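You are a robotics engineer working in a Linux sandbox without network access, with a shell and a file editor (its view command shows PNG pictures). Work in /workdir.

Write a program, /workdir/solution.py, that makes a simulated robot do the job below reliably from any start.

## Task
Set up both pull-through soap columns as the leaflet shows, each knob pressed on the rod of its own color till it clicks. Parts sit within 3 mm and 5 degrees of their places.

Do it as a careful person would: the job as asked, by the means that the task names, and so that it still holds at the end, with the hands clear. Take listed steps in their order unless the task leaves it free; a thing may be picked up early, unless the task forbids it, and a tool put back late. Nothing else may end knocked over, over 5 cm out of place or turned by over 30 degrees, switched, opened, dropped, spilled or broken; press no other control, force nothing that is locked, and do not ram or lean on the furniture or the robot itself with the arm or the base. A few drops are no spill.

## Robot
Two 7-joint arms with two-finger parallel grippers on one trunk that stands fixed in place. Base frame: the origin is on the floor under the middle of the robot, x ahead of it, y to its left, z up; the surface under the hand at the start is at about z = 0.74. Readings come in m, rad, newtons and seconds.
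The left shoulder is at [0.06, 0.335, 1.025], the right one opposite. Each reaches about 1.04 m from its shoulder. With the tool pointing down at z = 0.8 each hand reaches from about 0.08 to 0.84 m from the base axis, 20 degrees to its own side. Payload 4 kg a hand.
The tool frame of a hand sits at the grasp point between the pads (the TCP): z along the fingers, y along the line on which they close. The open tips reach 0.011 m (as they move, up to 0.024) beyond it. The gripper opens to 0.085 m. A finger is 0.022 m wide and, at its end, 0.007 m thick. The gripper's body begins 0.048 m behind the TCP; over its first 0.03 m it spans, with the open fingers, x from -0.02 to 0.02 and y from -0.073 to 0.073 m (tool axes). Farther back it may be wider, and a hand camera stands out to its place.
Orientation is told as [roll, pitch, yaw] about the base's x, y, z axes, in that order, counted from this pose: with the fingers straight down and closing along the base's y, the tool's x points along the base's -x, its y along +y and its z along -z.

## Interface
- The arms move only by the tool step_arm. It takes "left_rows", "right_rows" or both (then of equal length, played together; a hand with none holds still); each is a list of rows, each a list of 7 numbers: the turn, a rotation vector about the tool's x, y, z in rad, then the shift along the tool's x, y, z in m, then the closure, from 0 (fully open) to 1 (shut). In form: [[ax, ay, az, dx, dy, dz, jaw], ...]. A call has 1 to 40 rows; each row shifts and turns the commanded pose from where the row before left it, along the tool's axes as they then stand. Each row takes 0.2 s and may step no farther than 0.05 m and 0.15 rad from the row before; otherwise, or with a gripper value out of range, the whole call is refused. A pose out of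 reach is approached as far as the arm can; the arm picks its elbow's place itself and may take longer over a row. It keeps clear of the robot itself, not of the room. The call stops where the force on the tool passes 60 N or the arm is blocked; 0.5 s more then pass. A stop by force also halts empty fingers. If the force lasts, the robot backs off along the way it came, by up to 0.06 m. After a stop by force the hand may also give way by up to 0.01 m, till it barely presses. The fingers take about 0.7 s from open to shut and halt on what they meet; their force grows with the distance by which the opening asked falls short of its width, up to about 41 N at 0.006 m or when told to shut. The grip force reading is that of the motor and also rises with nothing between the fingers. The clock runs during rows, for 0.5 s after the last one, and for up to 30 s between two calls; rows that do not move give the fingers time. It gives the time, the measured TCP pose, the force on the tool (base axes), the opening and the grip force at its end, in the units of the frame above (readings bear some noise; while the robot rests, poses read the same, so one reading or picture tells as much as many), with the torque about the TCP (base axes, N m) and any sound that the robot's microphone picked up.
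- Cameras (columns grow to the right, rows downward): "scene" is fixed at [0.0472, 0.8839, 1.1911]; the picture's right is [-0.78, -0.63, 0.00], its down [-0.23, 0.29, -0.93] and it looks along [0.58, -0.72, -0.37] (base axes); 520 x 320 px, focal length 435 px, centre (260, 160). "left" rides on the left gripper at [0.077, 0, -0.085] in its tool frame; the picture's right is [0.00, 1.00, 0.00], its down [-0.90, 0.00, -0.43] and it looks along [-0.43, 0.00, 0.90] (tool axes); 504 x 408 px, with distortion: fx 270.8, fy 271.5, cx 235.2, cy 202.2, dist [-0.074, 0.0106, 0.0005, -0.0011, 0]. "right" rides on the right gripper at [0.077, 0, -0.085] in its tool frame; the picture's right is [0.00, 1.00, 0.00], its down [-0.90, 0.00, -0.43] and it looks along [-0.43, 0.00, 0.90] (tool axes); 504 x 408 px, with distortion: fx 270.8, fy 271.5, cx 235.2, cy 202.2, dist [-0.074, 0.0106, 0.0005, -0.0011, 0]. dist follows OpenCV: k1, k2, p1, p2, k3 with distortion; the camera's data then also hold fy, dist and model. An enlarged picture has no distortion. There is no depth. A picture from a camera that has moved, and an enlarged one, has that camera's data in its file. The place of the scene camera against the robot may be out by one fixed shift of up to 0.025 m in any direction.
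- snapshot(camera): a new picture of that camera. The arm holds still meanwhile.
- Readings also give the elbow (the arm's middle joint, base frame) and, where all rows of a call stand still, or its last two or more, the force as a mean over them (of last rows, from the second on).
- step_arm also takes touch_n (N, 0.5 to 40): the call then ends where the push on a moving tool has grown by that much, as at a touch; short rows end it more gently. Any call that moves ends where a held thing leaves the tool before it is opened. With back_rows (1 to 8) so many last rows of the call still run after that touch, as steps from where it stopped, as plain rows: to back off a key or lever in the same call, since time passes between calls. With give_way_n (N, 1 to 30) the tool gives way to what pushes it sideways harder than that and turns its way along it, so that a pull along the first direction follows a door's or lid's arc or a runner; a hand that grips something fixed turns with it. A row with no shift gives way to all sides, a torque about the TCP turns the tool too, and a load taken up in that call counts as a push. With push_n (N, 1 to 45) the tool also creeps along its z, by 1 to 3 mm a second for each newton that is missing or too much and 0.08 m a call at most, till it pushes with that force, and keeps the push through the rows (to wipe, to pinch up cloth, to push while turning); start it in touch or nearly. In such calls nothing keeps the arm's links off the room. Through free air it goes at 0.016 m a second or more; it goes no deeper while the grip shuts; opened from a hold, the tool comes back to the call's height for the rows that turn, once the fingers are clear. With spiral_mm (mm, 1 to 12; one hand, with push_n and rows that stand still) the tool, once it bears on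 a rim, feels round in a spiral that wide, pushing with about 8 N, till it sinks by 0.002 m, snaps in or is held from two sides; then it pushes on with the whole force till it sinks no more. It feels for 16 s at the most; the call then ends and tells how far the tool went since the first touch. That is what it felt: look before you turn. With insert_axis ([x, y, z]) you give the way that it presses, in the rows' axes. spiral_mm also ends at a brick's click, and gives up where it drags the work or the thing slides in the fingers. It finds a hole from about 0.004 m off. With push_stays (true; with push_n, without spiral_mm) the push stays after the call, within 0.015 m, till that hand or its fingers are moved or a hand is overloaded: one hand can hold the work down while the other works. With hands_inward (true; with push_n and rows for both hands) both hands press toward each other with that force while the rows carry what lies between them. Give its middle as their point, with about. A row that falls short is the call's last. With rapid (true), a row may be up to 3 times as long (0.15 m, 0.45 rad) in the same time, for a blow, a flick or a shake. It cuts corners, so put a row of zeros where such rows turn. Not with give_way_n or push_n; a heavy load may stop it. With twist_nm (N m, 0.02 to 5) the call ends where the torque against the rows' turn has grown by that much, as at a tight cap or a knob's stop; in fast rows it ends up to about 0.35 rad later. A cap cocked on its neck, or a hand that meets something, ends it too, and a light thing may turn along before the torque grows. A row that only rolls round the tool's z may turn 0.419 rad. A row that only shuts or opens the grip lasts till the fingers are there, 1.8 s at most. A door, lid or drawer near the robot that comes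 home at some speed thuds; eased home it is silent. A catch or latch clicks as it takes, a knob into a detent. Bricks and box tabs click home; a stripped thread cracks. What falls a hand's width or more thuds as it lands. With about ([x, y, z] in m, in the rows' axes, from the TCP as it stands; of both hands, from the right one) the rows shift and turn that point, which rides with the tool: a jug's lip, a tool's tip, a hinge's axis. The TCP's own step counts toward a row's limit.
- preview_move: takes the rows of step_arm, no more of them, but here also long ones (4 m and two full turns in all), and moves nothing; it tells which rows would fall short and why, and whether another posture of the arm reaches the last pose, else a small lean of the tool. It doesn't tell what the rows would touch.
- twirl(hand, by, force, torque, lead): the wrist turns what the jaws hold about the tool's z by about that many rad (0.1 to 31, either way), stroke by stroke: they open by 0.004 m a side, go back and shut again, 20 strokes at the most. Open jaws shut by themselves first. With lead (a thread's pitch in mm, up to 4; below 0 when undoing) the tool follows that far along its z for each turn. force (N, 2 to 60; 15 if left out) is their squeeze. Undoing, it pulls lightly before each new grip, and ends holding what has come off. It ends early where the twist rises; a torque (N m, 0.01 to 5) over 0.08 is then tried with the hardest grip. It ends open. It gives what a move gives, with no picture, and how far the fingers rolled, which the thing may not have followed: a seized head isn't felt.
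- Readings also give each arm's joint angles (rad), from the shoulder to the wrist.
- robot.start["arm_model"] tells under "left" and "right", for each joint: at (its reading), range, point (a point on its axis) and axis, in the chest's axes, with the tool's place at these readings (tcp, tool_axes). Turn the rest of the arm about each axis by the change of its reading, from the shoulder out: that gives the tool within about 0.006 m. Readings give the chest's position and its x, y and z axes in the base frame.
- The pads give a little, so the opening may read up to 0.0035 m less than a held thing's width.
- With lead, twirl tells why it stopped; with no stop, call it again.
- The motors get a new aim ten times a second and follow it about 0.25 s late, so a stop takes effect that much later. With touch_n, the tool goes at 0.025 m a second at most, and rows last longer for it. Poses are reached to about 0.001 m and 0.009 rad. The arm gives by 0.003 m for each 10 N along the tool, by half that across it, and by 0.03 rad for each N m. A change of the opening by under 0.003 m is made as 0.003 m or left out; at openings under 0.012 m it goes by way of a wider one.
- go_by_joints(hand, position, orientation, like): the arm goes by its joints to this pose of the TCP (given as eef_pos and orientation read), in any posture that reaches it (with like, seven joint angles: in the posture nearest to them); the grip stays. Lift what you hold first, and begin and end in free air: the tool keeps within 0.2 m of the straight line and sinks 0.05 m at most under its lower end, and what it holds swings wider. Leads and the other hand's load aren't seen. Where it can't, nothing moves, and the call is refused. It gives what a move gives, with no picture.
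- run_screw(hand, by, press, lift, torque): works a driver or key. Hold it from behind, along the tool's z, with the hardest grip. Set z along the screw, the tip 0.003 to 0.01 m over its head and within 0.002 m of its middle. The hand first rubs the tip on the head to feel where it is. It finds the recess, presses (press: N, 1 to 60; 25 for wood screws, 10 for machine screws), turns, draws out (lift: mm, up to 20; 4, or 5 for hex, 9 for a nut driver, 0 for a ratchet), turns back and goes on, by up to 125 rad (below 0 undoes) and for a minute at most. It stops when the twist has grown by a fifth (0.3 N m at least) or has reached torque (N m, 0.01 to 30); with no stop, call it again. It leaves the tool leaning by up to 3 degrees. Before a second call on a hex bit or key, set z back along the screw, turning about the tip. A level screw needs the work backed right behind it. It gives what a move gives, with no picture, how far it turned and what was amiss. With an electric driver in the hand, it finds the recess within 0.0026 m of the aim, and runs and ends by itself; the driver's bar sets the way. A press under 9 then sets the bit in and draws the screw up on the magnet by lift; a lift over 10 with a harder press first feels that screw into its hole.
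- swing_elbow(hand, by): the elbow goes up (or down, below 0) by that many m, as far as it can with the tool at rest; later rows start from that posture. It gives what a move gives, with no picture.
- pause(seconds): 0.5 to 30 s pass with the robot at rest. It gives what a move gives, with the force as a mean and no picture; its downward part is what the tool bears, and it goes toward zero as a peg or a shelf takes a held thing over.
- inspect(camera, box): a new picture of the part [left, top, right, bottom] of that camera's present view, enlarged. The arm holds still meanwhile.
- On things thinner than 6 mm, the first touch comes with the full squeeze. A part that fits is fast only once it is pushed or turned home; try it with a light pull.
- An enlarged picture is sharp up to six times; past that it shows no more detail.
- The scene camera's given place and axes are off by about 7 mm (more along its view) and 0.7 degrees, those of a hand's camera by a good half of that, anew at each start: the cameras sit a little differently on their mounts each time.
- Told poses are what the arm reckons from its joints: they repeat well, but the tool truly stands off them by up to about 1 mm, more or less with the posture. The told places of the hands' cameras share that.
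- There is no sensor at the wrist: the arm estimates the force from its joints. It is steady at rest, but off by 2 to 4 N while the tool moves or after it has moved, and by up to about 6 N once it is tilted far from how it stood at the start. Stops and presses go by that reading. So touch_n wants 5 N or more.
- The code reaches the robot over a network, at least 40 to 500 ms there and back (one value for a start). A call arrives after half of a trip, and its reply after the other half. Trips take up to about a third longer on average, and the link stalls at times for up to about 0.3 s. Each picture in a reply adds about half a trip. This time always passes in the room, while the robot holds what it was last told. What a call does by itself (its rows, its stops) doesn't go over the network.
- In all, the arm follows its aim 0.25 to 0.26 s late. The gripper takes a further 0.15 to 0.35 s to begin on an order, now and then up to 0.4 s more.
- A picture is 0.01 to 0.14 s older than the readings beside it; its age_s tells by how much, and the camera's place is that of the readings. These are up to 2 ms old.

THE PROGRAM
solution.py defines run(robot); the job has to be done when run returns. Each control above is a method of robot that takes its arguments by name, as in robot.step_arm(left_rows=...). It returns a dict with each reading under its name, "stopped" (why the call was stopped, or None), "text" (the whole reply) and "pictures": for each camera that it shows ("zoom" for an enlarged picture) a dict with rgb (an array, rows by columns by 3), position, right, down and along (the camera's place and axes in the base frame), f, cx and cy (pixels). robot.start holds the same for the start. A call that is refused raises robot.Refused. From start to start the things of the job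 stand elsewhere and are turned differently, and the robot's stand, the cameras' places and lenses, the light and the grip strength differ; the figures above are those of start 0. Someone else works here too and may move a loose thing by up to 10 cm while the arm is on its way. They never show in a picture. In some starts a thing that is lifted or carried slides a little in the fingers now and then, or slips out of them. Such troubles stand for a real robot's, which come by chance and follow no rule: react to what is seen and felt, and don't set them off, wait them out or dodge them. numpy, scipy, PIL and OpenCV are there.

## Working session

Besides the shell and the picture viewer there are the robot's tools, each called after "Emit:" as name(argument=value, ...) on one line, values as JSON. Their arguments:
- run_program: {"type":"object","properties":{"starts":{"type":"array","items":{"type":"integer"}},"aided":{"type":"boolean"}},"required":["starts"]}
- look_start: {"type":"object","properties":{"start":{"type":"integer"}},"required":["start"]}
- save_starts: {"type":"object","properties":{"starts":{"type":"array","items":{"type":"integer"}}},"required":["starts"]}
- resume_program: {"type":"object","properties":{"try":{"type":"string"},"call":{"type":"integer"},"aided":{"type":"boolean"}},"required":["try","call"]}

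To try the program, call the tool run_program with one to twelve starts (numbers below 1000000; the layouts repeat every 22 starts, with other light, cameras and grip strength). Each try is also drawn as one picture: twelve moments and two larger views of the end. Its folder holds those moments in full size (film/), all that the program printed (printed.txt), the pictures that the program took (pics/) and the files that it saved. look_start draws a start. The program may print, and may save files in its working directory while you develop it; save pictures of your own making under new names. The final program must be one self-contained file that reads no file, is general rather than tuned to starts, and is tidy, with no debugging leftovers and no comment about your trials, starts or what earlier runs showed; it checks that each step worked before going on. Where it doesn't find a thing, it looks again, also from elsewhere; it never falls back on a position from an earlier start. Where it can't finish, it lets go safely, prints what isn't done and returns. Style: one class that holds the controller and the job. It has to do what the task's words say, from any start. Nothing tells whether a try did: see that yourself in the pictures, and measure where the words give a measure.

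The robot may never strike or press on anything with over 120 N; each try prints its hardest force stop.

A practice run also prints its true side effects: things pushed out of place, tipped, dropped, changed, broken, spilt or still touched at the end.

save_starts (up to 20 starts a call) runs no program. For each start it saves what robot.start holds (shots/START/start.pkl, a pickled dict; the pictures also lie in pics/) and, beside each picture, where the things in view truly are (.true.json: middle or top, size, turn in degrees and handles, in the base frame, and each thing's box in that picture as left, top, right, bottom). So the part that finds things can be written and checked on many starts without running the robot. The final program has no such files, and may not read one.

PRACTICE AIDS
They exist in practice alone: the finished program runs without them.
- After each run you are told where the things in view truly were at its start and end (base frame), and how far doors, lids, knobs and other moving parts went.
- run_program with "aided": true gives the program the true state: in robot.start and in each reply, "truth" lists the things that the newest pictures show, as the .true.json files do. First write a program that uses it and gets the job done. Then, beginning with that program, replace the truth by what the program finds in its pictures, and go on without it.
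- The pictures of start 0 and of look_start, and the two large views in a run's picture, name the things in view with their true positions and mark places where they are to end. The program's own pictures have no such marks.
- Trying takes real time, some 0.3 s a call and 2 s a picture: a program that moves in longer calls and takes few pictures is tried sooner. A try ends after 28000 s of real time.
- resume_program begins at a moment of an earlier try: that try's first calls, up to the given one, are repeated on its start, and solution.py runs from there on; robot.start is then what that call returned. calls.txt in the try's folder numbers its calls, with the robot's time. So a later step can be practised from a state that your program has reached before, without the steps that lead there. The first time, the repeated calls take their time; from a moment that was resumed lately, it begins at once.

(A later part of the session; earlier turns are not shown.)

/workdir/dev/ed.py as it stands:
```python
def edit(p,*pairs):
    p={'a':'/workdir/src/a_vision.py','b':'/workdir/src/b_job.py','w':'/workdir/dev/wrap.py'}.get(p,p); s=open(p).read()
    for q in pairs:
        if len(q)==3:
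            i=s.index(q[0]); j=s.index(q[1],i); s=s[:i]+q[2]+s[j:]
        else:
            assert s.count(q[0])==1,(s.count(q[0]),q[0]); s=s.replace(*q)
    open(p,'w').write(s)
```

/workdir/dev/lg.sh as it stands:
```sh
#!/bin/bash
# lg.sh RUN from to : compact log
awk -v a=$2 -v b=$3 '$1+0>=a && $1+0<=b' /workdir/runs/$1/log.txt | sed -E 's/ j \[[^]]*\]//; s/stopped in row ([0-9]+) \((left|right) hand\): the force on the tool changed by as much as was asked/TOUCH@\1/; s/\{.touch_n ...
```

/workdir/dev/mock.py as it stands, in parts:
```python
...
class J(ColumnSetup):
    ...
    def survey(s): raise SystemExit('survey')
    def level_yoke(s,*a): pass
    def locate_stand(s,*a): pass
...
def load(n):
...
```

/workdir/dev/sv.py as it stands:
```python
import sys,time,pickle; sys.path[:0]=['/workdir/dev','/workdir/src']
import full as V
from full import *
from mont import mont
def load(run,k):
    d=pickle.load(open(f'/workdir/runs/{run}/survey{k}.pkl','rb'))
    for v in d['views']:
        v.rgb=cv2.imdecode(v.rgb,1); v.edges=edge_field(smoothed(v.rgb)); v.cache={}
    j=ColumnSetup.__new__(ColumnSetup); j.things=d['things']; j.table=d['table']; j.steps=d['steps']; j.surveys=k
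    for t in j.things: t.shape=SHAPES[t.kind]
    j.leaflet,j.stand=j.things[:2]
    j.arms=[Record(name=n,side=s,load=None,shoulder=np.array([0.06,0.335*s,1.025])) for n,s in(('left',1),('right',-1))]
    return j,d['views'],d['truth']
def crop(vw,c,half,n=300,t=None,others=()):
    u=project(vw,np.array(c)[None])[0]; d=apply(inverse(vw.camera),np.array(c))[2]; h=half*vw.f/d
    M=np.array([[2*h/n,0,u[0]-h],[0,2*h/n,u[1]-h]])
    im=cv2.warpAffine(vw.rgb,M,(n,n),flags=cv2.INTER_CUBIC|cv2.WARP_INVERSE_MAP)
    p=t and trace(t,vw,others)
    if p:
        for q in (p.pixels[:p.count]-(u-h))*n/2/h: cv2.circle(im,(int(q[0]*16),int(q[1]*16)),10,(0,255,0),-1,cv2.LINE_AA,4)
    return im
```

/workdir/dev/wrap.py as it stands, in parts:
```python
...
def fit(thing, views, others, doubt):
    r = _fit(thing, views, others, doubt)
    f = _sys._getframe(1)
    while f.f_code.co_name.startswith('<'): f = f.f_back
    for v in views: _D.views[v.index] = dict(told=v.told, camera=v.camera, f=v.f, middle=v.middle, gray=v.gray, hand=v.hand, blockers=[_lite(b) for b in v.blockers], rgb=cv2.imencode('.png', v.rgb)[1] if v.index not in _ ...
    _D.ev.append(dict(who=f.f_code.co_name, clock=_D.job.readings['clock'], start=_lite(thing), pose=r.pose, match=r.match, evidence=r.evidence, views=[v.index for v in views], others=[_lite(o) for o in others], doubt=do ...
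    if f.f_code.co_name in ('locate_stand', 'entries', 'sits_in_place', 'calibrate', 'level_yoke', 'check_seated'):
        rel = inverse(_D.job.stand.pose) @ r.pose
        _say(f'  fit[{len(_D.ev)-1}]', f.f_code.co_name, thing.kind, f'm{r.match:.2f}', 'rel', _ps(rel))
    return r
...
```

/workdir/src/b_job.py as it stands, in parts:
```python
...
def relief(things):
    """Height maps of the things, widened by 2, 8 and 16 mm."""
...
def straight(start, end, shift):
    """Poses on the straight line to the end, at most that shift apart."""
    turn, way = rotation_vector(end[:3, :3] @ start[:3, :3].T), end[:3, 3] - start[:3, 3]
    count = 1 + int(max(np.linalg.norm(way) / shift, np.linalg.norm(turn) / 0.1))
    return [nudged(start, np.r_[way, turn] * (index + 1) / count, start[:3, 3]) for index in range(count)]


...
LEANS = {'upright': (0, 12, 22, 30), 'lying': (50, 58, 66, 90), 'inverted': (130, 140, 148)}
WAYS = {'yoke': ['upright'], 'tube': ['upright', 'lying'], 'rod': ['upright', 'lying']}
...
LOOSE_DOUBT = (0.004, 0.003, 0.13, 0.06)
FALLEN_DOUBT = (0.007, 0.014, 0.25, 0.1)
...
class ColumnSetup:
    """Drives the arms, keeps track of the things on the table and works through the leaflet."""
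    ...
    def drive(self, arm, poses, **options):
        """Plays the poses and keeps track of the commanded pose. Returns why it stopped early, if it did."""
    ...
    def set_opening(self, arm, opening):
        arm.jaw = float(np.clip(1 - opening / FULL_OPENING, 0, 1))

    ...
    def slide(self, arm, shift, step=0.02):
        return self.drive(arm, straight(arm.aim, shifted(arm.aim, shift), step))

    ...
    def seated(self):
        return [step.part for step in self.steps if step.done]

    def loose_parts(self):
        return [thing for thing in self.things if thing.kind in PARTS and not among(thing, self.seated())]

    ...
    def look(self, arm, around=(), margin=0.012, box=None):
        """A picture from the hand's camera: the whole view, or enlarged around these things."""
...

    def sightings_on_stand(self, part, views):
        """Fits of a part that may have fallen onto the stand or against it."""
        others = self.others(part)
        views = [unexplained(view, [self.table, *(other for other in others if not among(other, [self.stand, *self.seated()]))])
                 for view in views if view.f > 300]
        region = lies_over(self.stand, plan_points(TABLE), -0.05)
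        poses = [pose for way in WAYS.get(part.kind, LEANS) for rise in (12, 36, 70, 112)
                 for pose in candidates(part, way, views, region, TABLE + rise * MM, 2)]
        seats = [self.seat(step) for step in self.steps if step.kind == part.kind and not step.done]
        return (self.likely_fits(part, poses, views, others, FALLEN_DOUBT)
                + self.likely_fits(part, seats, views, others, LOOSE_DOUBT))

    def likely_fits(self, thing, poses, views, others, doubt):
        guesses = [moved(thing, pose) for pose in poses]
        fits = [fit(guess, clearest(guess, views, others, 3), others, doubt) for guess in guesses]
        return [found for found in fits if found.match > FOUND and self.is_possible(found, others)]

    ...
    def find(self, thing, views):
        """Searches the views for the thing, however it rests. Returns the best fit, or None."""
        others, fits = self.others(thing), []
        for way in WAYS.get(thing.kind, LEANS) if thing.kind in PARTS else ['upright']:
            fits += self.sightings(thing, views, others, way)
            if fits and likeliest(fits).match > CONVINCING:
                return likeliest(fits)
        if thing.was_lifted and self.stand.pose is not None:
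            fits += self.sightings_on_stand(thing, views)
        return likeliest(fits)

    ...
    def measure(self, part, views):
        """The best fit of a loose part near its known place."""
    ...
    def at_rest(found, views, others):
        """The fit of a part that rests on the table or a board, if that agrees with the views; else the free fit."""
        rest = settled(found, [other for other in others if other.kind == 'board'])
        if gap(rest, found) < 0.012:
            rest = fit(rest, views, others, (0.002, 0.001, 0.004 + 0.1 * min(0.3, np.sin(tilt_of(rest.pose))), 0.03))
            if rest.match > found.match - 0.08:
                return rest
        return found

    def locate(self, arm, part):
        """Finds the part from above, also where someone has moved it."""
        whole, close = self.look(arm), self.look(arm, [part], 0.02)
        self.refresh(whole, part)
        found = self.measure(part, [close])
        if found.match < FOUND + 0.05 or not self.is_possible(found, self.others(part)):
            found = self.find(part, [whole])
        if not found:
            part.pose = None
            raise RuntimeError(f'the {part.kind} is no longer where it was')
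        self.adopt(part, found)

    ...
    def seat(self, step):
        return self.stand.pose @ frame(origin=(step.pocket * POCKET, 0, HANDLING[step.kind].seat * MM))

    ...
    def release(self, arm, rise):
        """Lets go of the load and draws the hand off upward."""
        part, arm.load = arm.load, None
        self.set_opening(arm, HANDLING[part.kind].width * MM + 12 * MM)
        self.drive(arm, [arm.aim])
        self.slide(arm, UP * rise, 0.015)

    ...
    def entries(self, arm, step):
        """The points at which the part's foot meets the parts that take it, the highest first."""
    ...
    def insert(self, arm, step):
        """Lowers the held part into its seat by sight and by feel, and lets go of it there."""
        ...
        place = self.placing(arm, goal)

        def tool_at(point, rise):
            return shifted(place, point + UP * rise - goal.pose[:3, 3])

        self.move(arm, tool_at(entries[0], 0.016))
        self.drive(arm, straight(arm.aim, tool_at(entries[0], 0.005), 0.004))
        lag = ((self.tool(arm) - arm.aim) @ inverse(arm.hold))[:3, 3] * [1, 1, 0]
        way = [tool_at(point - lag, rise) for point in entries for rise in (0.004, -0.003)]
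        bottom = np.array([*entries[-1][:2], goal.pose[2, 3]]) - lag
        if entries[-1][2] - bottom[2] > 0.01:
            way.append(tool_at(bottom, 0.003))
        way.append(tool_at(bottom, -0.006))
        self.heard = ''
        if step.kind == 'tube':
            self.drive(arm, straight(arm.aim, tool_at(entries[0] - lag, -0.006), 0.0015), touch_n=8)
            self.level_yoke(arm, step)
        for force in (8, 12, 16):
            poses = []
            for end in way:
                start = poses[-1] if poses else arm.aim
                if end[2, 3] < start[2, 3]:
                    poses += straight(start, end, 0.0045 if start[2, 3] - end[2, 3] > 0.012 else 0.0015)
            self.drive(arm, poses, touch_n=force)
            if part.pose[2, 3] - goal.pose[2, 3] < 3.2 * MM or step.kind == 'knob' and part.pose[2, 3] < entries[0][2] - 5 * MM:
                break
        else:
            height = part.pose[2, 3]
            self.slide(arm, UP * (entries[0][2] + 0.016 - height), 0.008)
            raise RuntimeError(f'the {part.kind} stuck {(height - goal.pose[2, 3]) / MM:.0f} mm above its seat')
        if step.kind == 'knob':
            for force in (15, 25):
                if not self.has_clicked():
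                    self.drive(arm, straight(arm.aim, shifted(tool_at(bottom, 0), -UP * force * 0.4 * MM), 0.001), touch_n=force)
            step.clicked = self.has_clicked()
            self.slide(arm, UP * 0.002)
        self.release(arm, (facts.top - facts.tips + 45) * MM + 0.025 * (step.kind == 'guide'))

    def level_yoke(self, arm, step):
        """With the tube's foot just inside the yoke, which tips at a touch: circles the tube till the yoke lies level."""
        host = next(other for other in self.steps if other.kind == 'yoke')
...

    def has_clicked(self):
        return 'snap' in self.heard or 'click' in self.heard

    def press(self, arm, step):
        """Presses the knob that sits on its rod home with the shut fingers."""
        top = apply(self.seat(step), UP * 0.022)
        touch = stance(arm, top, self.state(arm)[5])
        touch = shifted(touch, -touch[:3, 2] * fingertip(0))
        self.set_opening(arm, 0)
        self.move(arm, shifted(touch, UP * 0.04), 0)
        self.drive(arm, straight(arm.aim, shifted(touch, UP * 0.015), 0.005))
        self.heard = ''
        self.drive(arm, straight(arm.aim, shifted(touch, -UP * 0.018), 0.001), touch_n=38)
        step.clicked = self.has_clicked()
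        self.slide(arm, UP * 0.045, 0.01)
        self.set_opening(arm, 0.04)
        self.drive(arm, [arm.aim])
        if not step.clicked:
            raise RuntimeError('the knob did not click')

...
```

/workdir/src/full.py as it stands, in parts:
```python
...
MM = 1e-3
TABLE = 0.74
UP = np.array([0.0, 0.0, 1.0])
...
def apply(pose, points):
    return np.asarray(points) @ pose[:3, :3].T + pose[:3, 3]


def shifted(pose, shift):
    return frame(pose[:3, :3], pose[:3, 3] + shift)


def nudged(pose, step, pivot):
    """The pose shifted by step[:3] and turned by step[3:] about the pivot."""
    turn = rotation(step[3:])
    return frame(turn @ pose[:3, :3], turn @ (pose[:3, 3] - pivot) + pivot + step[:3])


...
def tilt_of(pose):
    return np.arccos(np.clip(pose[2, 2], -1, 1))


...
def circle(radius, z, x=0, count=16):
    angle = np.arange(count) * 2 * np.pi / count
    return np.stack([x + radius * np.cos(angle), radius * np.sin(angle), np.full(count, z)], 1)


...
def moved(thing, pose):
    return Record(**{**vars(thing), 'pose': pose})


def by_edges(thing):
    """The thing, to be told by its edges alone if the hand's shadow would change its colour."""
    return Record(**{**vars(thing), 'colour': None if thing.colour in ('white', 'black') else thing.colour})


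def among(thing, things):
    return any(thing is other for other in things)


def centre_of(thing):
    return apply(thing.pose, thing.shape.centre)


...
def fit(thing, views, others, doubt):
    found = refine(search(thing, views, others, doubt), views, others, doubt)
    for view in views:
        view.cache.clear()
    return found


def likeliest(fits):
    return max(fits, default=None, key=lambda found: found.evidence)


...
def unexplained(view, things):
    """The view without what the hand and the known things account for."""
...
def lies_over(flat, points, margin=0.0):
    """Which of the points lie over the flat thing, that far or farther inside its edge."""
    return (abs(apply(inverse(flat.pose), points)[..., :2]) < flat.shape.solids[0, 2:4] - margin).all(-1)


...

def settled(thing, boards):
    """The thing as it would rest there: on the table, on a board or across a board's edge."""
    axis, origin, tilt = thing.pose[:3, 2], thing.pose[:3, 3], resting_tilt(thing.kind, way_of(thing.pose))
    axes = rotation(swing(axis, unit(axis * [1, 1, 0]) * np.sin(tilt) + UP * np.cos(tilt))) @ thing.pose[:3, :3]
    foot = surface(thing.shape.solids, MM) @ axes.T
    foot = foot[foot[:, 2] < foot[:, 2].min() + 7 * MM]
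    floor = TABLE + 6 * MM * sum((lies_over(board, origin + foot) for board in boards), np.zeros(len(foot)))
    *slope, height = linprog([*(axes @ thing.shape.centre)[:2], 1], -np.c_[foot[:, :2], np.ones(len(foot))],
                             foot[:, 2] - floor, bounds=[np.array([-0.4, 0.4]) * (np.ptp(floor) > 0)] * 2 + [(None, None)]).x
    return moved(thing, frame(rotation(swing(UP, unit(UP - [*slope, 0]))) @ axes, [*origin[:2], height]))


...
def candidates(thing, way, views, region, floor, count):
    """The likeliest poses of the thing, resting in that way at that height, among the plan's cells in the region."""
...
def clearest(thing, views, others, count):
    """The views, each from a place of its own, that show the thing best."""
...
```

```bash
cd /workdir && dev/lg.sh 016_start1 451 545; echo; dev/lg.sh 016_start5 705 740 170
```

```text
 451.1 fit[259] LS m0.88 rel [-0.2 0.0 -0.8] t0.0 h0.1
 451.1 measure_load tube m0.76 in tool [0.8 -0.4 -88.1] t0.1 h-0.0 ERR [0 0 0] tilt 0 [0.1s ev261]
 451.1 fit[261] entries yoke m0.85 rel [-0.0 0.6 67.3] t0.2 h-0.0
 451.1 FORCED OFFSET 328.0
 451.1 #255 l n2 [505.1 -16.3 917.7] F [-0.5 0.8 -0.4] w 51.5
 454.4 #256 l n3 [504.6 -15.5 906.3] F [-0.9 1.2 -0.1] w 51.5
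 455.9 #257 l n8 T8 [505.8 -15.3 896.5] F [-1.2 1.2 -1.0] w 51.5
 458.4 fit[262] level_yoke yoke m0.83 rel [0.3 0.7 67.2] t0.3 h-0.5
 458.4 fit[263] level_yoke yoke m0.83 rel [0.3 0.7 67.3] t0.2 h-0.5
 458.4 fit[264] level_yoke yoke m0.84 rel [0.3 0.7 67.8] t0.4 h-0.5
 458.4 #259 l n26 T8 [506.5 -16.8 848.5] F [-0.9 0.2 1.3] w 51.5 TOUCH@26; the commanded pose now lies on the row's line as far along as the tool got
 465.4 release tube rel [63.9 0.3 21.3] t0.2 h-0.3
 465.4 TRUTH column tube [0.507 -0.017 0.806] 0
 465.4 #260 l n1 [506.6 -16.8 848.4] F [-0.8 0.2 0.8] w 64.0
 467.1 #261 l n5 [507.0 -16.2 917.3] F [-0.7 0.3 -0.4] w 63.6
 469.1 fit[265] LS m0.89 rel [0.1 -0.1 0.2] t0.0 h-0.0
 469.1 fit[266] sits_in_place tube m0.76 rel [60.2 -0.0 22.7] t1.3 h0.0
 469.1 sits_in_place tube True [0.2s ev267]
 469.1 === advance tube None -1 real 747
 469.1 #264 l n20 [419.6 519.3 1081.1] F [-1.0 0.6 0.5] w 85.0
 475.8 plan tube right cost 0.16 lean 0 open 69 roll 1.4->1.4 seat [0.2s ev267]
 475.8 #266 r n13 [576.2 -179.1 928.0] F [-1.7 0.3 -1.0] w 69.0
 479.8 measure tube m0.73 [578.4 -210.6 745.3] t13.5 h-0.0 ERR [-1 -1 -1] tilt 14 [0.2s ev273]
 479.8 plan tube right cost 0.15 lean 0 open 69 roll 1.4->1.5 seat [0.2s ev273]
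 479.8 #270 r n3 [578.3 -179.4 873.2] F [-1.1 0.7 0.1] w 69.0
 483.6 measure tube m0.72 [578.6 -211.0 745.2] t13.5 h-0.0 ERR [0 -2 -1] tilt 14 [0.2s ev277]
 483.6 plan tube right cost 0.15 lean 0 open 69 roll 1.4->1.5 seat [0.3s ev277]
 483.6 #274 r n2 [578.7 -183.5 861.7] F [-0.5 0.7 1.2] w 69.0
 487.2 #275 r n9 T8 [578.6 -190.3 830.2] F [-0.5 -0.3 0.3] w 69.0
 489.9 #276 r n1 [578.3 -190.5 830.2] F [0.1 -0.6 -0.1] w 51.9
 492.1 #277 r n3 [578.6 -190.2 855.6] F [-0.4 0.2 -0.2] w 51.9
 493.6 #278 r n12 [619.4 -76.2 916.7] F [-0.8 0.0 -0.6] w 51.9
 497.1 fit[277] LS m0.80 rel [1.3 1.1 0.8] t0.0 h0.6
 497.1 measure_load tube m0.69 in tool [-0.3 -0.9 -86.8] t1.0 h0.0 ERR [-1 0 0] tilt 1 [0.1s ev279]
 497.1 fit[279] entries yoke m0.76 rel [-0.8 0.6 66.6] t0.2 h-0.1
 497.1 FORCED OFFSET 174.0
 497.1 #282 r n2 [621.6 -76.1 917.1] F [-0.4 0.4 -0.9] w 51.9
 500.6 #283 r n3 [621.5 -76.3 906.2] F [0.9 0.5 -0.2] w 51.9
 502.1 TRUTH double ring yoke [0.562 -0.047 0.813] 6
 502.1 #284 r n8 T8 [622.3 -76.9 895.0] F [-0.8 0.2 1.1] w 51.9
 504.7 fit[280] level_yoke yoke m0.77 rel [-0.6 0.5 68.9] t5.4 h-0.1
 504.7 fit[281] level_yoke yoke m0.77 rel [-0.6 0.4 69.0] t5.5 h-0.1
 504.7 fit[282] level_yoke yoke m0.77 rel [-0.6 0.4 69.1] t5.7 h-0.2
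 504.7 #286 r n15 [622.2 -76.1 895.4] F [0.0 0.2 -1.1] w 51.9
 509.4 fit[283] level_yoke yoke m0.78 rel [-0.5 0.5 68.5] t4.9 h0.1
 509.4 fit[284] level_yoke yoke m0.78 rel [-0.5 0.4 68.7] t5.1 h0.1
 509.4 fit[285] level_yoke yoke m0.78 rel [-0.5 0.4 68.9] t5.4 h0.0
 509.4 #288 r n15 [621.1 -76.6 895.5] F [-2.5 0.7 0.7] w 51.5
 514.2 fit[286] level_yoke yoke m0.82 rel [-0.8 0.3 66.4] t0.3 h-0.2
 514.2 fit[287] level_yoke yoke m0.82 rel [-0.8 0.3 66.5] t0.4 h-0.2
 514.2 fit[288] level_yoke yoke m0.81 rel [-0.8 0.3 66.6] t0.6 h-0.3
 514.2 TRUTH double ring yoke [0.563 -0.046 0.818] 17
 514.2 #290 r n26 T8 [623.9 -78.7 875.4] F [-0.5 0.8 0.5] w 51.5 TOUCH@8; the commanded pose now lies on the row's line as far along as the tool got
 517.8 #291 r n26 T12 [623.2 -76.9 874.1] F [1.5 1.1 -0.2] w 51.5 TOUCH@9; the commanded pose now lies on the row's line as far along as the tool got
 520.5 #292 r n25 T16 [622.6 -76.3 861.0] F [1.8 -0.5 -1.1] w 51.5 TOUCH@23; the commanded pose now lies on the row's line as far along as the tool go
 526.0 TRUTH double ring yoke [0.559 -0.046 0.861] 5
 526.0 #293 r n8 [619.9 -74.3 916.9] F [0.7 0.9 -1.0] w 51.5
 528.5 TROUBLE RuntimeError('the tube stuck 13 mm above its seat') 
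 528.5 === advance tube None -1 real 848
 528.5 #294 r n2 [619.4 -73.8 917.7] F [-0.7 1.2 -0.3] w 51.5
 529.8 fit[289] LS m0.53 rel [1.2 -0.3 -0.2] t0.1 h0.2
 529.8 measure_load tube m0.42 in tool [-0.3 -0.9 -86.8] t1.0 h0.0 ERR [1 -4 -2] tilt 7 [1.0s ev312]
 529.8 fit[312] entries yoke m0.14 rel [-0.5 2.0 65.1] t0.4 h1.3
 529.8 #298 r n2 [618.5 -73.2 917.8] F [0.1 1.3 -0.7] w 51.5
 534.1 TRUTH double ring yoke [0.564 -0.05 0.822] 27
 534.1 #299 r n3 [619.4 -73.2 906.9] F [-0.9 1.1 -0.7] w 51.5
 535.6 #300 r n8 T8 [617.8 -73.6 896.0] F [-1.9 0.4 0.9] w 51.5
 538.1 fit[313] level_yoke yoke m0.45 rel [-0.1 1.6 66.7] t6.2 h-2.8
 538.1 fit[314] level_yoke yoke m0.41 rel [1.4 0.6 70.5] t5.5 h0.4
 538.1 fit[315] level_yoke yoke m0.45 rel [0.2 1.8 69.6] t13.2 h1.1
 538.1 #302 r n15 [617.2 -73.8 895.2] F [0.2 1.0 0.6] w 51.5
 542.8 fit[316] level_yoke yoke m0.40 rel [1.0 1.1 66.8] t3.3 h-0.1
 542.8 fit[317] level_yoke yoke m0.41 rel [0.9 0.9 67.7] t3.3 h-0.2
 542.8 fit[318] level_yoke yoke m0.42 rel [-1.5 0.9 68.9] t7.3 h0.7
 542.8 #304 r n15 [617.7 -72.6 895.8] F [-2.7 -0.4 0.6] w 51.5

 707.5 fit[442] LS m0.77 rel [0.1 0.3 0.1] t0.1 h-0.0
 707.5 measure_load knob m0.76 in tool [0.6 0.4 -29.0] t4.3 h-0.1 ERR [1 -1 -1] tilt 2 [0.1s ev444]
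 707.5 fit[444] entries rod top m0.70 rel [62.8 -0.6 20.8] t0.2 h0.0
 707.5 #483 r n2 [574.4 39.7 932.2] F [-0.3 1.4 -1.7] w 24.8
 709.9 #484 r n3 [573.6 39.9 920.8] F [0.3 0.5 1.1] w 24.8
 711.2 #485 r n9 T8 [574.9 40.5 907.5] F [-0.9 0.8 2.1] w 24.8 TOUCH@9; the commanded pose now lies on the row's line as far along as the tool got
 714.1 #486 r n8 T15 [574.4 40.1 906.2] F [0.2 0.4 9.4] w 24.8
 716.4 #487 r n11 T25 [575.3 40.7 904.7] F [-0.7 -0.9 19.4] w 24.8
 719.3 #488 r n1 [574.9 40.5 904.2] F [-0.3 -0.4 16.7] w 24.8 heard: snap
 720.2 release knob rel [63.9 -1.6 135.3] t1.0 h-161.9
 720.2 TRUTH pink knob [0.577 0.04 0.888] 0
 720.2 #489 r n1 [574.1 40.4 904.8] F [-0.2 0.5 -0.1] w 37.2
 722.4 #490 r n4 [573.5 39.0 948.5] F [1.2 0.1 -0.1] w 37.2
 724.0 #491 r n2 [576.3 40.5 962.6] F [0.1 0.6 0.2] w 0.0
 725.1 #492 r n5 [576.5 40.9 937.0] F [-0.2 0.2 0.2] w 0.0
 726.8 #493 r n33 T38 [577.9 42.1 921.3] F [-0.4 -0.6 21.7] w 0.0
 734.1 #494 r n5 [576.4 40.3 950.0] F [-0.6 1.9 -1.2] w 0.0
 735.9 #495 r n1 [576.4 40.4 949.6] F [-0.9 1.8 -1.1] w 40.0
 737.4 TROUBLE RuntimeError('the knob did not click') 
 737.4 === advance knob pink 1 real 1304
 737.4 #496 r n19 [419.5 -518.9 1081.9] F [0.2 0.4 -0.2] w 85.2
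```

```bash
cd /workdir && grep -E "TROUBLE|FORCED DROP" runs/016_start11/log.txt runs/016_start2/log.txt | cut -c1-110; grep -B7 "cannot be put" runs/016_start11/log.txt | head -8 | sed -E 's/ j \[[^]]*\]//' | cut -c1-150; grep -B32 "same place twice" runs/016_start11/log.txt | grep -E "measure|plan|TRUTH|find" | cut -c1-150;  grep -E "find cup|TRUTH end cup|^   cup" runs/016_start2/log.txt | cut -c1-150; grep -h -B3 "heard: snap" runs/01[46]*/log.txt | grep -E "T25|: 25|: 15" | sed -E 's/.*touch_n.: ([0-9]+).*F \[[^,]*, [^,]*, ([^]]*)\].* j \[[^]]*\]/T\1 \2/' | cut -c1-22 | tr '\n' ';'
```

```text
runs/016_start11/log.txt: 158.9 TROUBLE RuntimeError('the cup cannot be put down as it is held') 
runs/016_start11/log.txt: 158.9 TROUBLE RuntimeError('the cup cannot be put down as it is held') 
runs/016_start11/log.txt: 372.3 FORCED DROP
runs/016_start11/log.txt: 376.4 TROUBLE RuntimeError('the tube slipped out of the right hand') 
runs/016_start11/log.txt: 498.4 TROUBLE RuntimeError('the rod was not seen at the same place twice') 
runs/016_start2/log.txt: 166.2 FORCED DROP
runs/016_start2/log.txt: 169.3 TROUBLE RuntimeError('the cup slipped out of the left hand') 
runs/016_start2/log.txt: 199.3 TROUBLE RuntimeError('the cup was not found') 
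 146.8   #74 r n2  [698.6, -341.9, 795.0] F [-2.0, 1.1, -1.7] w 76.4
 149.6   #75 r n6 {'touch_n': 8} [698.8, -341.8, 775.2] F [-0.8, 2.2, -1.4] w 76.4
 151.4   #76 r n1  [698.8, -341.9, 775.5] F [-0.5, 1.6, -1.5] w 58.5
 153.4   #77 r n3  [698.8, -342.0, 800.7] F [-0.7, 1.3, -0.1] w 58.5
 154.6   #78 r n18  [635.6, -90.6, 809.4] F [-0.2, 1.3, -0.4] w 58.5
 158.9   fit[118] locate_stand stand m0.67 rel [-2.2, -0.1, 0.0] t0.1 h-0.2
 158.9 measure_load cup m0.54 in tool [-2.3, 0.9, -23.2] t1.0 h-0.0 ERR [1, -1, 0] tilt 1 [0.9s ev141]
 158.9 TROUBLE RuntimeError('the cup cannot be put down as it is held') 
 473.5   TRUTH column tube [0.637, -0.09, 0.806] 0
 476.8 plan rod right cost 0.02 lean 0 open 25 roll 0.7->1.0 seat [0.2s ev405]
 481.1 measure rod m0.84 [434.4, -293.4, 744.7] t15.2 h-1.0 ERR [-11, 9, -4] tilt 0 [0.5s ev413]
 481.1 plan rod right cost 0.31 lean 0 open 25 roll 1.0->1.0 seat [0.3s ev413]
 484.1 measure rod m0.80 [434.2, -293.3, 746.5] t0.1 h-3.5 ERR [2, 0, 0] tilt 0 [0.5s ev422]
 484.1 plan rod right cost 0.49 lean 0 open 25 roll 0.7->1.0 seat [0.3s ev422]
 487.1 measure rod m0.83 [434.6, -293.5, 743.8] t15.9 h-0.3 ERR [-11, 9, -5] tilt 0 [0.5s ev429]
 487.1 plan rod right cost 1.04 lean 12 open 25 roll 0.8->1.7 seat [0.5s ev429]
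 490.1 measure rod m0.78 [434.3, -293.5, 746.5] t0.1 h-0.0 ERR [2, 0, 0] tilt 0 [0.2s ev432]
 490.1 plan rod right cost 0.49 lean 0 open 25 roll 0.7->1.0 seat [0.5s ev432]
 492.7 measure rod m0.84 [434.5, -293.6, 744.6] t15.6 h-1.3 ERR [-11, 9, -4] tilt 0 [0.5s ev439]
 492.7 plan rod right cost 1.46 lean 12 open 25 roll 0.8->1.7 seat [0.6s ev439]
 495.7 measure rod m0.79 [434.2, -293.6, 746.4] t0.1 h-1.3 ERR [2, -1, 0] tilt 0 [0.2s ev442]
 495.7 plan rod right cost 1.01 lean 0 open 25 roll 0.7->1.0 seat [0.5s ev442]
 498.4 measure rod m0.84 [434.7, -293.7, 744.3] t15.6 h-2.3 ERR [-11, 9, -5] tilt 0 [0.5s ev449]
  83.7 find cup m0.91 [334.8, 283.1, 745.1] t0.3 h-0.0 [1.2s ev26]
  83.7 find cup m0.83 [293.7, -151.3, 745.2] t10.6 h-0.1 [1.2s ev29]
   cup orange m0.91 [334.9, 282.8, 745.9] t0.2 h-0.0
   cup orange m0.90 [293.7, -151.3, 745.2] t10.4 h-0.1
 144.9   TRUTH end cup [0.466, -0.01, 0.767] 0
 169.3   TRUTH end cup [0.403, 0.303, 0.762] 0
 199.3 find cup NONE [28.3s ev151]
   cup orange m0.83 None
   cup orange m0.87 [466.0, -10.7, 757.1] t0.2 h69.1
 259.2 find cup m0.44 [459.7, -5.5, 808.0] t87.9 h132.2 [31.1s ev214]
 296.1 find cup m0.38 [405.4, 307.3, 748.2] t6.4 h0.0 [32.3s ev252]
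   cup orange m0.92 [403.2, 303.0, 751.3] t0.1 h-0.0
   cup orange m0.87 [464.1, -9.4, 757.0] t0.1 h68.0
 354.2   TRUTH end cup [0.513, 0.108, 0.767] 0
T15 7.9;T25 17.5 heard: snap;T15 10.6;T25 26.5 heard: snap;T15 12.6;T25 23.2 heard: snap;T15 14.9 heard: snap;T15 13.7;T25 26.4 heard: snap;T15 10.4;T25 22.0 heard: snap;T15 11.5;T25 15.5 heard: snap;T15 9.9;T25 15.1 heard: snap;T15 12.5;T25 24.9 heard: snap;T15 11.7;T25 21.7 heard: snap;T15 11.7;T25 18.8 heard: snap;T15 10.5;T25 21.7 heard: snap;T15 14.0;T25 28.8 heard: snap;T15 12.1;T25 27.1 heard: snap;T15 12.8;T25 19.8 heard: snap;T15 10.1;T25 21.3 heard: snap;T15 9.0;T25 21.4 heard: snap;T15 9.1;T25 18.2 heard: snap;T15 10.1;T25 22.6 heard: snap;T15 10.7;T25 26.3 heard: snap;T15 12.3;T25 23.0 heard: snap;T15 11.0;T25 20.9 heard: snap;T15 12.2;T25 28.5 heard: snap;T15 10.5;T25 21.9 heard: snap;T15 12.2;T25 21.7 heard: snap;T15 9.4;T25 19.4;T15 11.3;T25 23.9 heard: snap;T15 13.8;T25 27.0 heard: snap;T15 10.8;T25 14.9 heard: snap;T15 7.9;T25 15.1 heard: snap;
```

```bash
cd /workdir && python - <<'E'
import sys; sys.path.insert(0,'dev')
from ed import edit
edit('a',
('''def settled(thing, boards):
    """The thing as it would rest there: on the table, on a board or across a board's edge."""
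''','''def floor_under(points, things):
    """The height of the table, of a board or of a board's ring under each point."""
    floor = np.full(len(points), TABLE)
    for thing in things:
        if thing.kind == 'board':
            floor[lies_over(thing, points)] += 6 * MM
        elif thing.kind == 'ring':
            floor[abs(np.linalg.norm((points - thing.pose[:3, 3])[:, :2], axis=1) - 0.026) < 0.003] += 6 * MM
    return floor


def settled(thing, others):
    """The thing as it would rest there: on the table, on a board or across an edge."""
'''),
("    floor = TABLE + 6 * MM * sum((lies_over(board, origin + foot) for board in boards), np.zeros(len(foot)))\n","    floor = floor_under(origin + foot, others)\n"),
)
edit('b',
("""        rest = settled(found, [other for other in others if other.kind == 'board'])
""","""    def locate(self, arm, part):""","""        rest = settled(found, others)
        rest = fit(rest, views, others, (0.002, 0.001, 0.004 + 0.1 * min(0.3, np.sin(tilt_of(rest.pose))), 0.03))
        return rest if rest.match > found.match - 0.08 or rest.evidence > found.evidence else found

"""),
("    def sightings_on_stand(self, part, views):","    def likely_fits(self",'''    def sightings_aloft(self, part, views):
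        """Fits of a part that may have fallen onto other things or against them."""
        others, mounted = self.others(part), [self.stand, *self.seated()]
        misleading = [other for other in others if other is self.leaflet or other.colour == part.colour
                      or not part.colour and not among(other, mounted)]
        views = [unexplained(view, [self.table, *misleading]) for view in views if view.f > 300]
        heights = cv2.dilate(relief([other for other in others if other is not self.leaflet]).tight, np.ones((41, 41)))
        poses = [pose for way in WAYS.get(part.kind, LEANS) for rise in (12, 36, 70, 112)
                 for pose in candidates(part, way, views, heights > TABLE + 0.65 * rise * MM, TABLE + rise * MM, 2)]
        seats = [self.seat(step) for step in self.steps if step.kind == part.kind and not step.done]
        return (self.likely_fits(part, poses, views, others, FALLEN_DOUBT)
                + self.likely_fits(part, seats, views, others, LOOSE_DOUBT))

'''),
("fits += self.sightings_on_stand(thing, views)","fits += self.sightings_aloft(thing, views)"),
("""        way = [tool_at(point - lag, rise) for point in entries""","""        if step.kind == 'tube':
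            lag -= self.pass_yoke(arm, step, tool_at(entries[0] - lag, 0))
        way = [tool_at(point - lag, rise) for point in entries"""),
("""        if step.kind == 'tube':
            self.drive(arm, straight(arm.aim, tool_at(entries[0] - lag, -0.006), 0.0015), touch_n=8)
            self.level_yoke(arm, step)
""",""),
("""            for force in (15, 25):
""","    def has_clicked(self):",'''            for force in (18, 26):
                if not self.has_clicked():
                    self.drive(arm, straight(arm.aim, tool_at(bottom, -force * 0.7 * MM), 0.001), touch_n=force)
            self.slide(arm, UP * 0.002)
        self.release(arm, (facts.top - facts.tips + 45) * MM + 0.025 * (step.kind == 'guide'))
        step.clicked = step.kind == 'knob' and self.has_clicked()

    def pass_yoke(self, arm, step, entry):
        """Takes the tube's foot through the yoke, which tips at a touch. Returns the sideways shift that frees it."""
        shift, probes = np.zeros(3), np.vstack([circle(1.6, 0, count=6), circle(2.8, 0, count=8)]) * MM
        for depth in (0.006, 0.014, 0.024):
            self.drive(arm, straight(arm.aim, shifted(entry, shift - UP * depth), 0.0015), touch_n=7)
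            if self.is_yoke_level(arm, step):
                continue
            middle = arm.aim
            for probe in probes:
                self.drive(arm, straight(arm.aim, shifted(middle, probe), 0.001))
                if self.is_yoke_level(arm, step):
                    shift += probe
                    break
            else:
                self.drive(arm, [middle] + straight(middle, shifted(entry, UP * 0.016), 0.003))
                raise RuntimeError('the tube tips the yoke')
        return shift

    def is_yoke_level(self, arm, step):
        host = next(other for other in self.steps if other.kind == 'yoke')
        level, view = self.seat(host), self.look(arm, [host.part], 0.01)
        hinge, axis = apply(level, [step.pocket * 24 * MM, 0, 0]), level[:3, 1] * step.pocket
        guesses = [moved(by_edges(host.part), nudged(level, np.r_[0, 0, 0, axis * angle], hinge)) for angle in (0, 0.1, 0.2, 0.3)]
        found = likeliest([fit(guess, [view], self.others(host.part), (0.0015, 0.001, 0.03, 0.02)) for guess in guesses])
        return tilt_of(found.pose) < 0.04

'''),
('''        """Presses the knob that sits on its rod home with the shut fingers."""''','''        """Presses the knob that sits on its rod with the shut fingers, till it clicks or goes no farther."""'''),
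("""        self.drive(arm, straight(arm.aim, shifted(touch, -UP * 0.018), 0.001), touch_n=38)
""","""        is_home = self.drive(arm, straight(arm.aim, shifted(touch, -UP * 0.028), 0.0012), touch_n=35)
"""),
("""        step.clicked = self.has_clicked()
        self.slide(arm, UP * 0.045, 0.01)
        self.set_opening(arm, 0.04)
        self.drive(arm, [arm.aim])
        if not step.clicked:
""","""        self.drive(arm, straight(arm.aim, shifted(touch, UP * 0.035), 0.01))
        self.set_opening(arm, 0.04)
        self.drive(arm, [arm.aim])
        step.clicked = self.has_clicked()
        if not step.clicked and not is_home:
"""),
)
edit('w',("'level_yoke'","'is_yoke_level'"))
edit('/workdir/dev/mock.py',("def level_yoke(s,*a): pass","def is_yoke_level(s,*a): return True"))
E
grep -n "def insert" -A52 src/b_job.py | sed -n 22,53p; python dev/build.py; cat > dev/u5.py <<'E'
from sv import *
import evv
ev,views=evv.load('016_start11')
j=ColumnSetup.__new__(ColumnSetup)
for i in (405,422,432):
    e=ev[i]; others=[evv.thing(o) for o in e['others']]; j.others=lambda p=None:others
    f=j.measure(evv.thing(e['start']),[evv.view(views,e['views'][0])]); print(e['start']['kind'],f.pose[:3,3].round(4),np.degrees(tilt_of(f.pose)),f.match)
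j,views,truth=load('016_start2',2)
t=[t for t in j.loose_parts() if t.kind=='cup'][0]; t.pose=None
t0=time.time(); f=j.find(t,views); print(centre_of(f).round(3),np.degrees(tilt_of(f.pose)),f.match,time.time()-t0)
f=j.at_rest(f,clearest(f,views,j.others(t),3),j.others(t));print(centre_of(f).round(3),np.degrees(tilt_of(f.pose)),f.match)
E
OMP_NUM_THREADS=1 python dev/u5.py
```

```text
847-        self.drive(arm, straight(arm.aim, tool_at(entries[0], 0.005), 0.004))
848-        lag = ((self.tool(arm) - arm.aim) @ inverse(arm.hold))[:3, 3] * [1, 1, 0]
849-        if step.kind == 'tube':
850-            lag -= self.pass_yoke(arm, step, tool_at(entries[0] - lag, 0))
851-        way = [tool_at(point - lag, rise) for point in entries for rise in (0.004, -0.003)]
852-        bottom = np.array([*entries[-1][:2], goal.pose[2, 3]]) - lag
853-        if entries[-1][2] - bottom[2] > 0.01:
854-            way.append(tool_at(bottom, 0.003))
855-        way.append(tool_at(bottom, -0.006))
856-        self.heard = ''
857-        for force in (8, 12, 16):
858-            poses = []
859-            for end in way:
860-                start = poses[-1] if poses else arm.aim
861-                if end[2, 3] < start[2, 3]:
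862-                    poses += straight(start, end, 0.0045 if start[2, 3] - end[2, 3] > 0.012 else 0.0015)
863-            self.drive(arm, poses, touch_n=force)
864-            if part.pose[2, 3] - goal.pose[2, 3] < 3.2 * MM or step.kind == 'knob' and part.pose[2, 3] < entries[0][2] - 5 * MM:
865-                break
866-        else:
867-            height = part.pose[2, 3]
868-            self.slide(arm, UP * (entries[0][2] + 0.016 - height), 0.008)
869-            raise RuntimeError(f'the {part.kind} stuck {(height - goal.pose[2, 3]) / MM:.0f} mm above its seat')
870-        if step.kind == 'knob':
871-            for force in (18, 26):
872-                if not self.has_clicked():
873-                    self.drive(arm, straight(arm.aim, tool_at(bottom, -force * 0.7 * MM), 0.001), touch_n=force)
874-            self.slide(arm, UP * 0.002)
875-        self.release(arm, (facts.top - facts.tips + 45) * MM + 0.025 * (step.kind == 'guide'))
876-        step.clicked = step.kind == 'knob' and self.has_clicked()
877-
878-    def pass_yoke(self, arm, step, entry):
guide [ 0.4082 -0.3754  0.7459] 0.016578041949424128 0.7839048300164368
guide [ 0.4084 -0.3753  0.7464] 0.06600775823229048 0.7772352700873961
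guide [ 0.4081 -0.3752  0.7465] 0.06539515838142618 0.774826124497146
[0.403 0.303 0.762] 1.0349172591045506 0.9183948079065627 31.88019871711731
[0.403 0.303 0.762] 0.11024989335763286 0.9211498969790011
```

```bash
cd /workdir && ls && wc -l src/*.py && df -h /workdir | tail -1 && du -sh runs
```

```text
dev
pics
runs
shots
solution.py
src
start0
   757 src/a_vision.py
  1006 src/b_job.py
  1763 src/full.py
  3526 total
/dev/vda        252G  6.2G   75G   8% /
4.5G	runs
```

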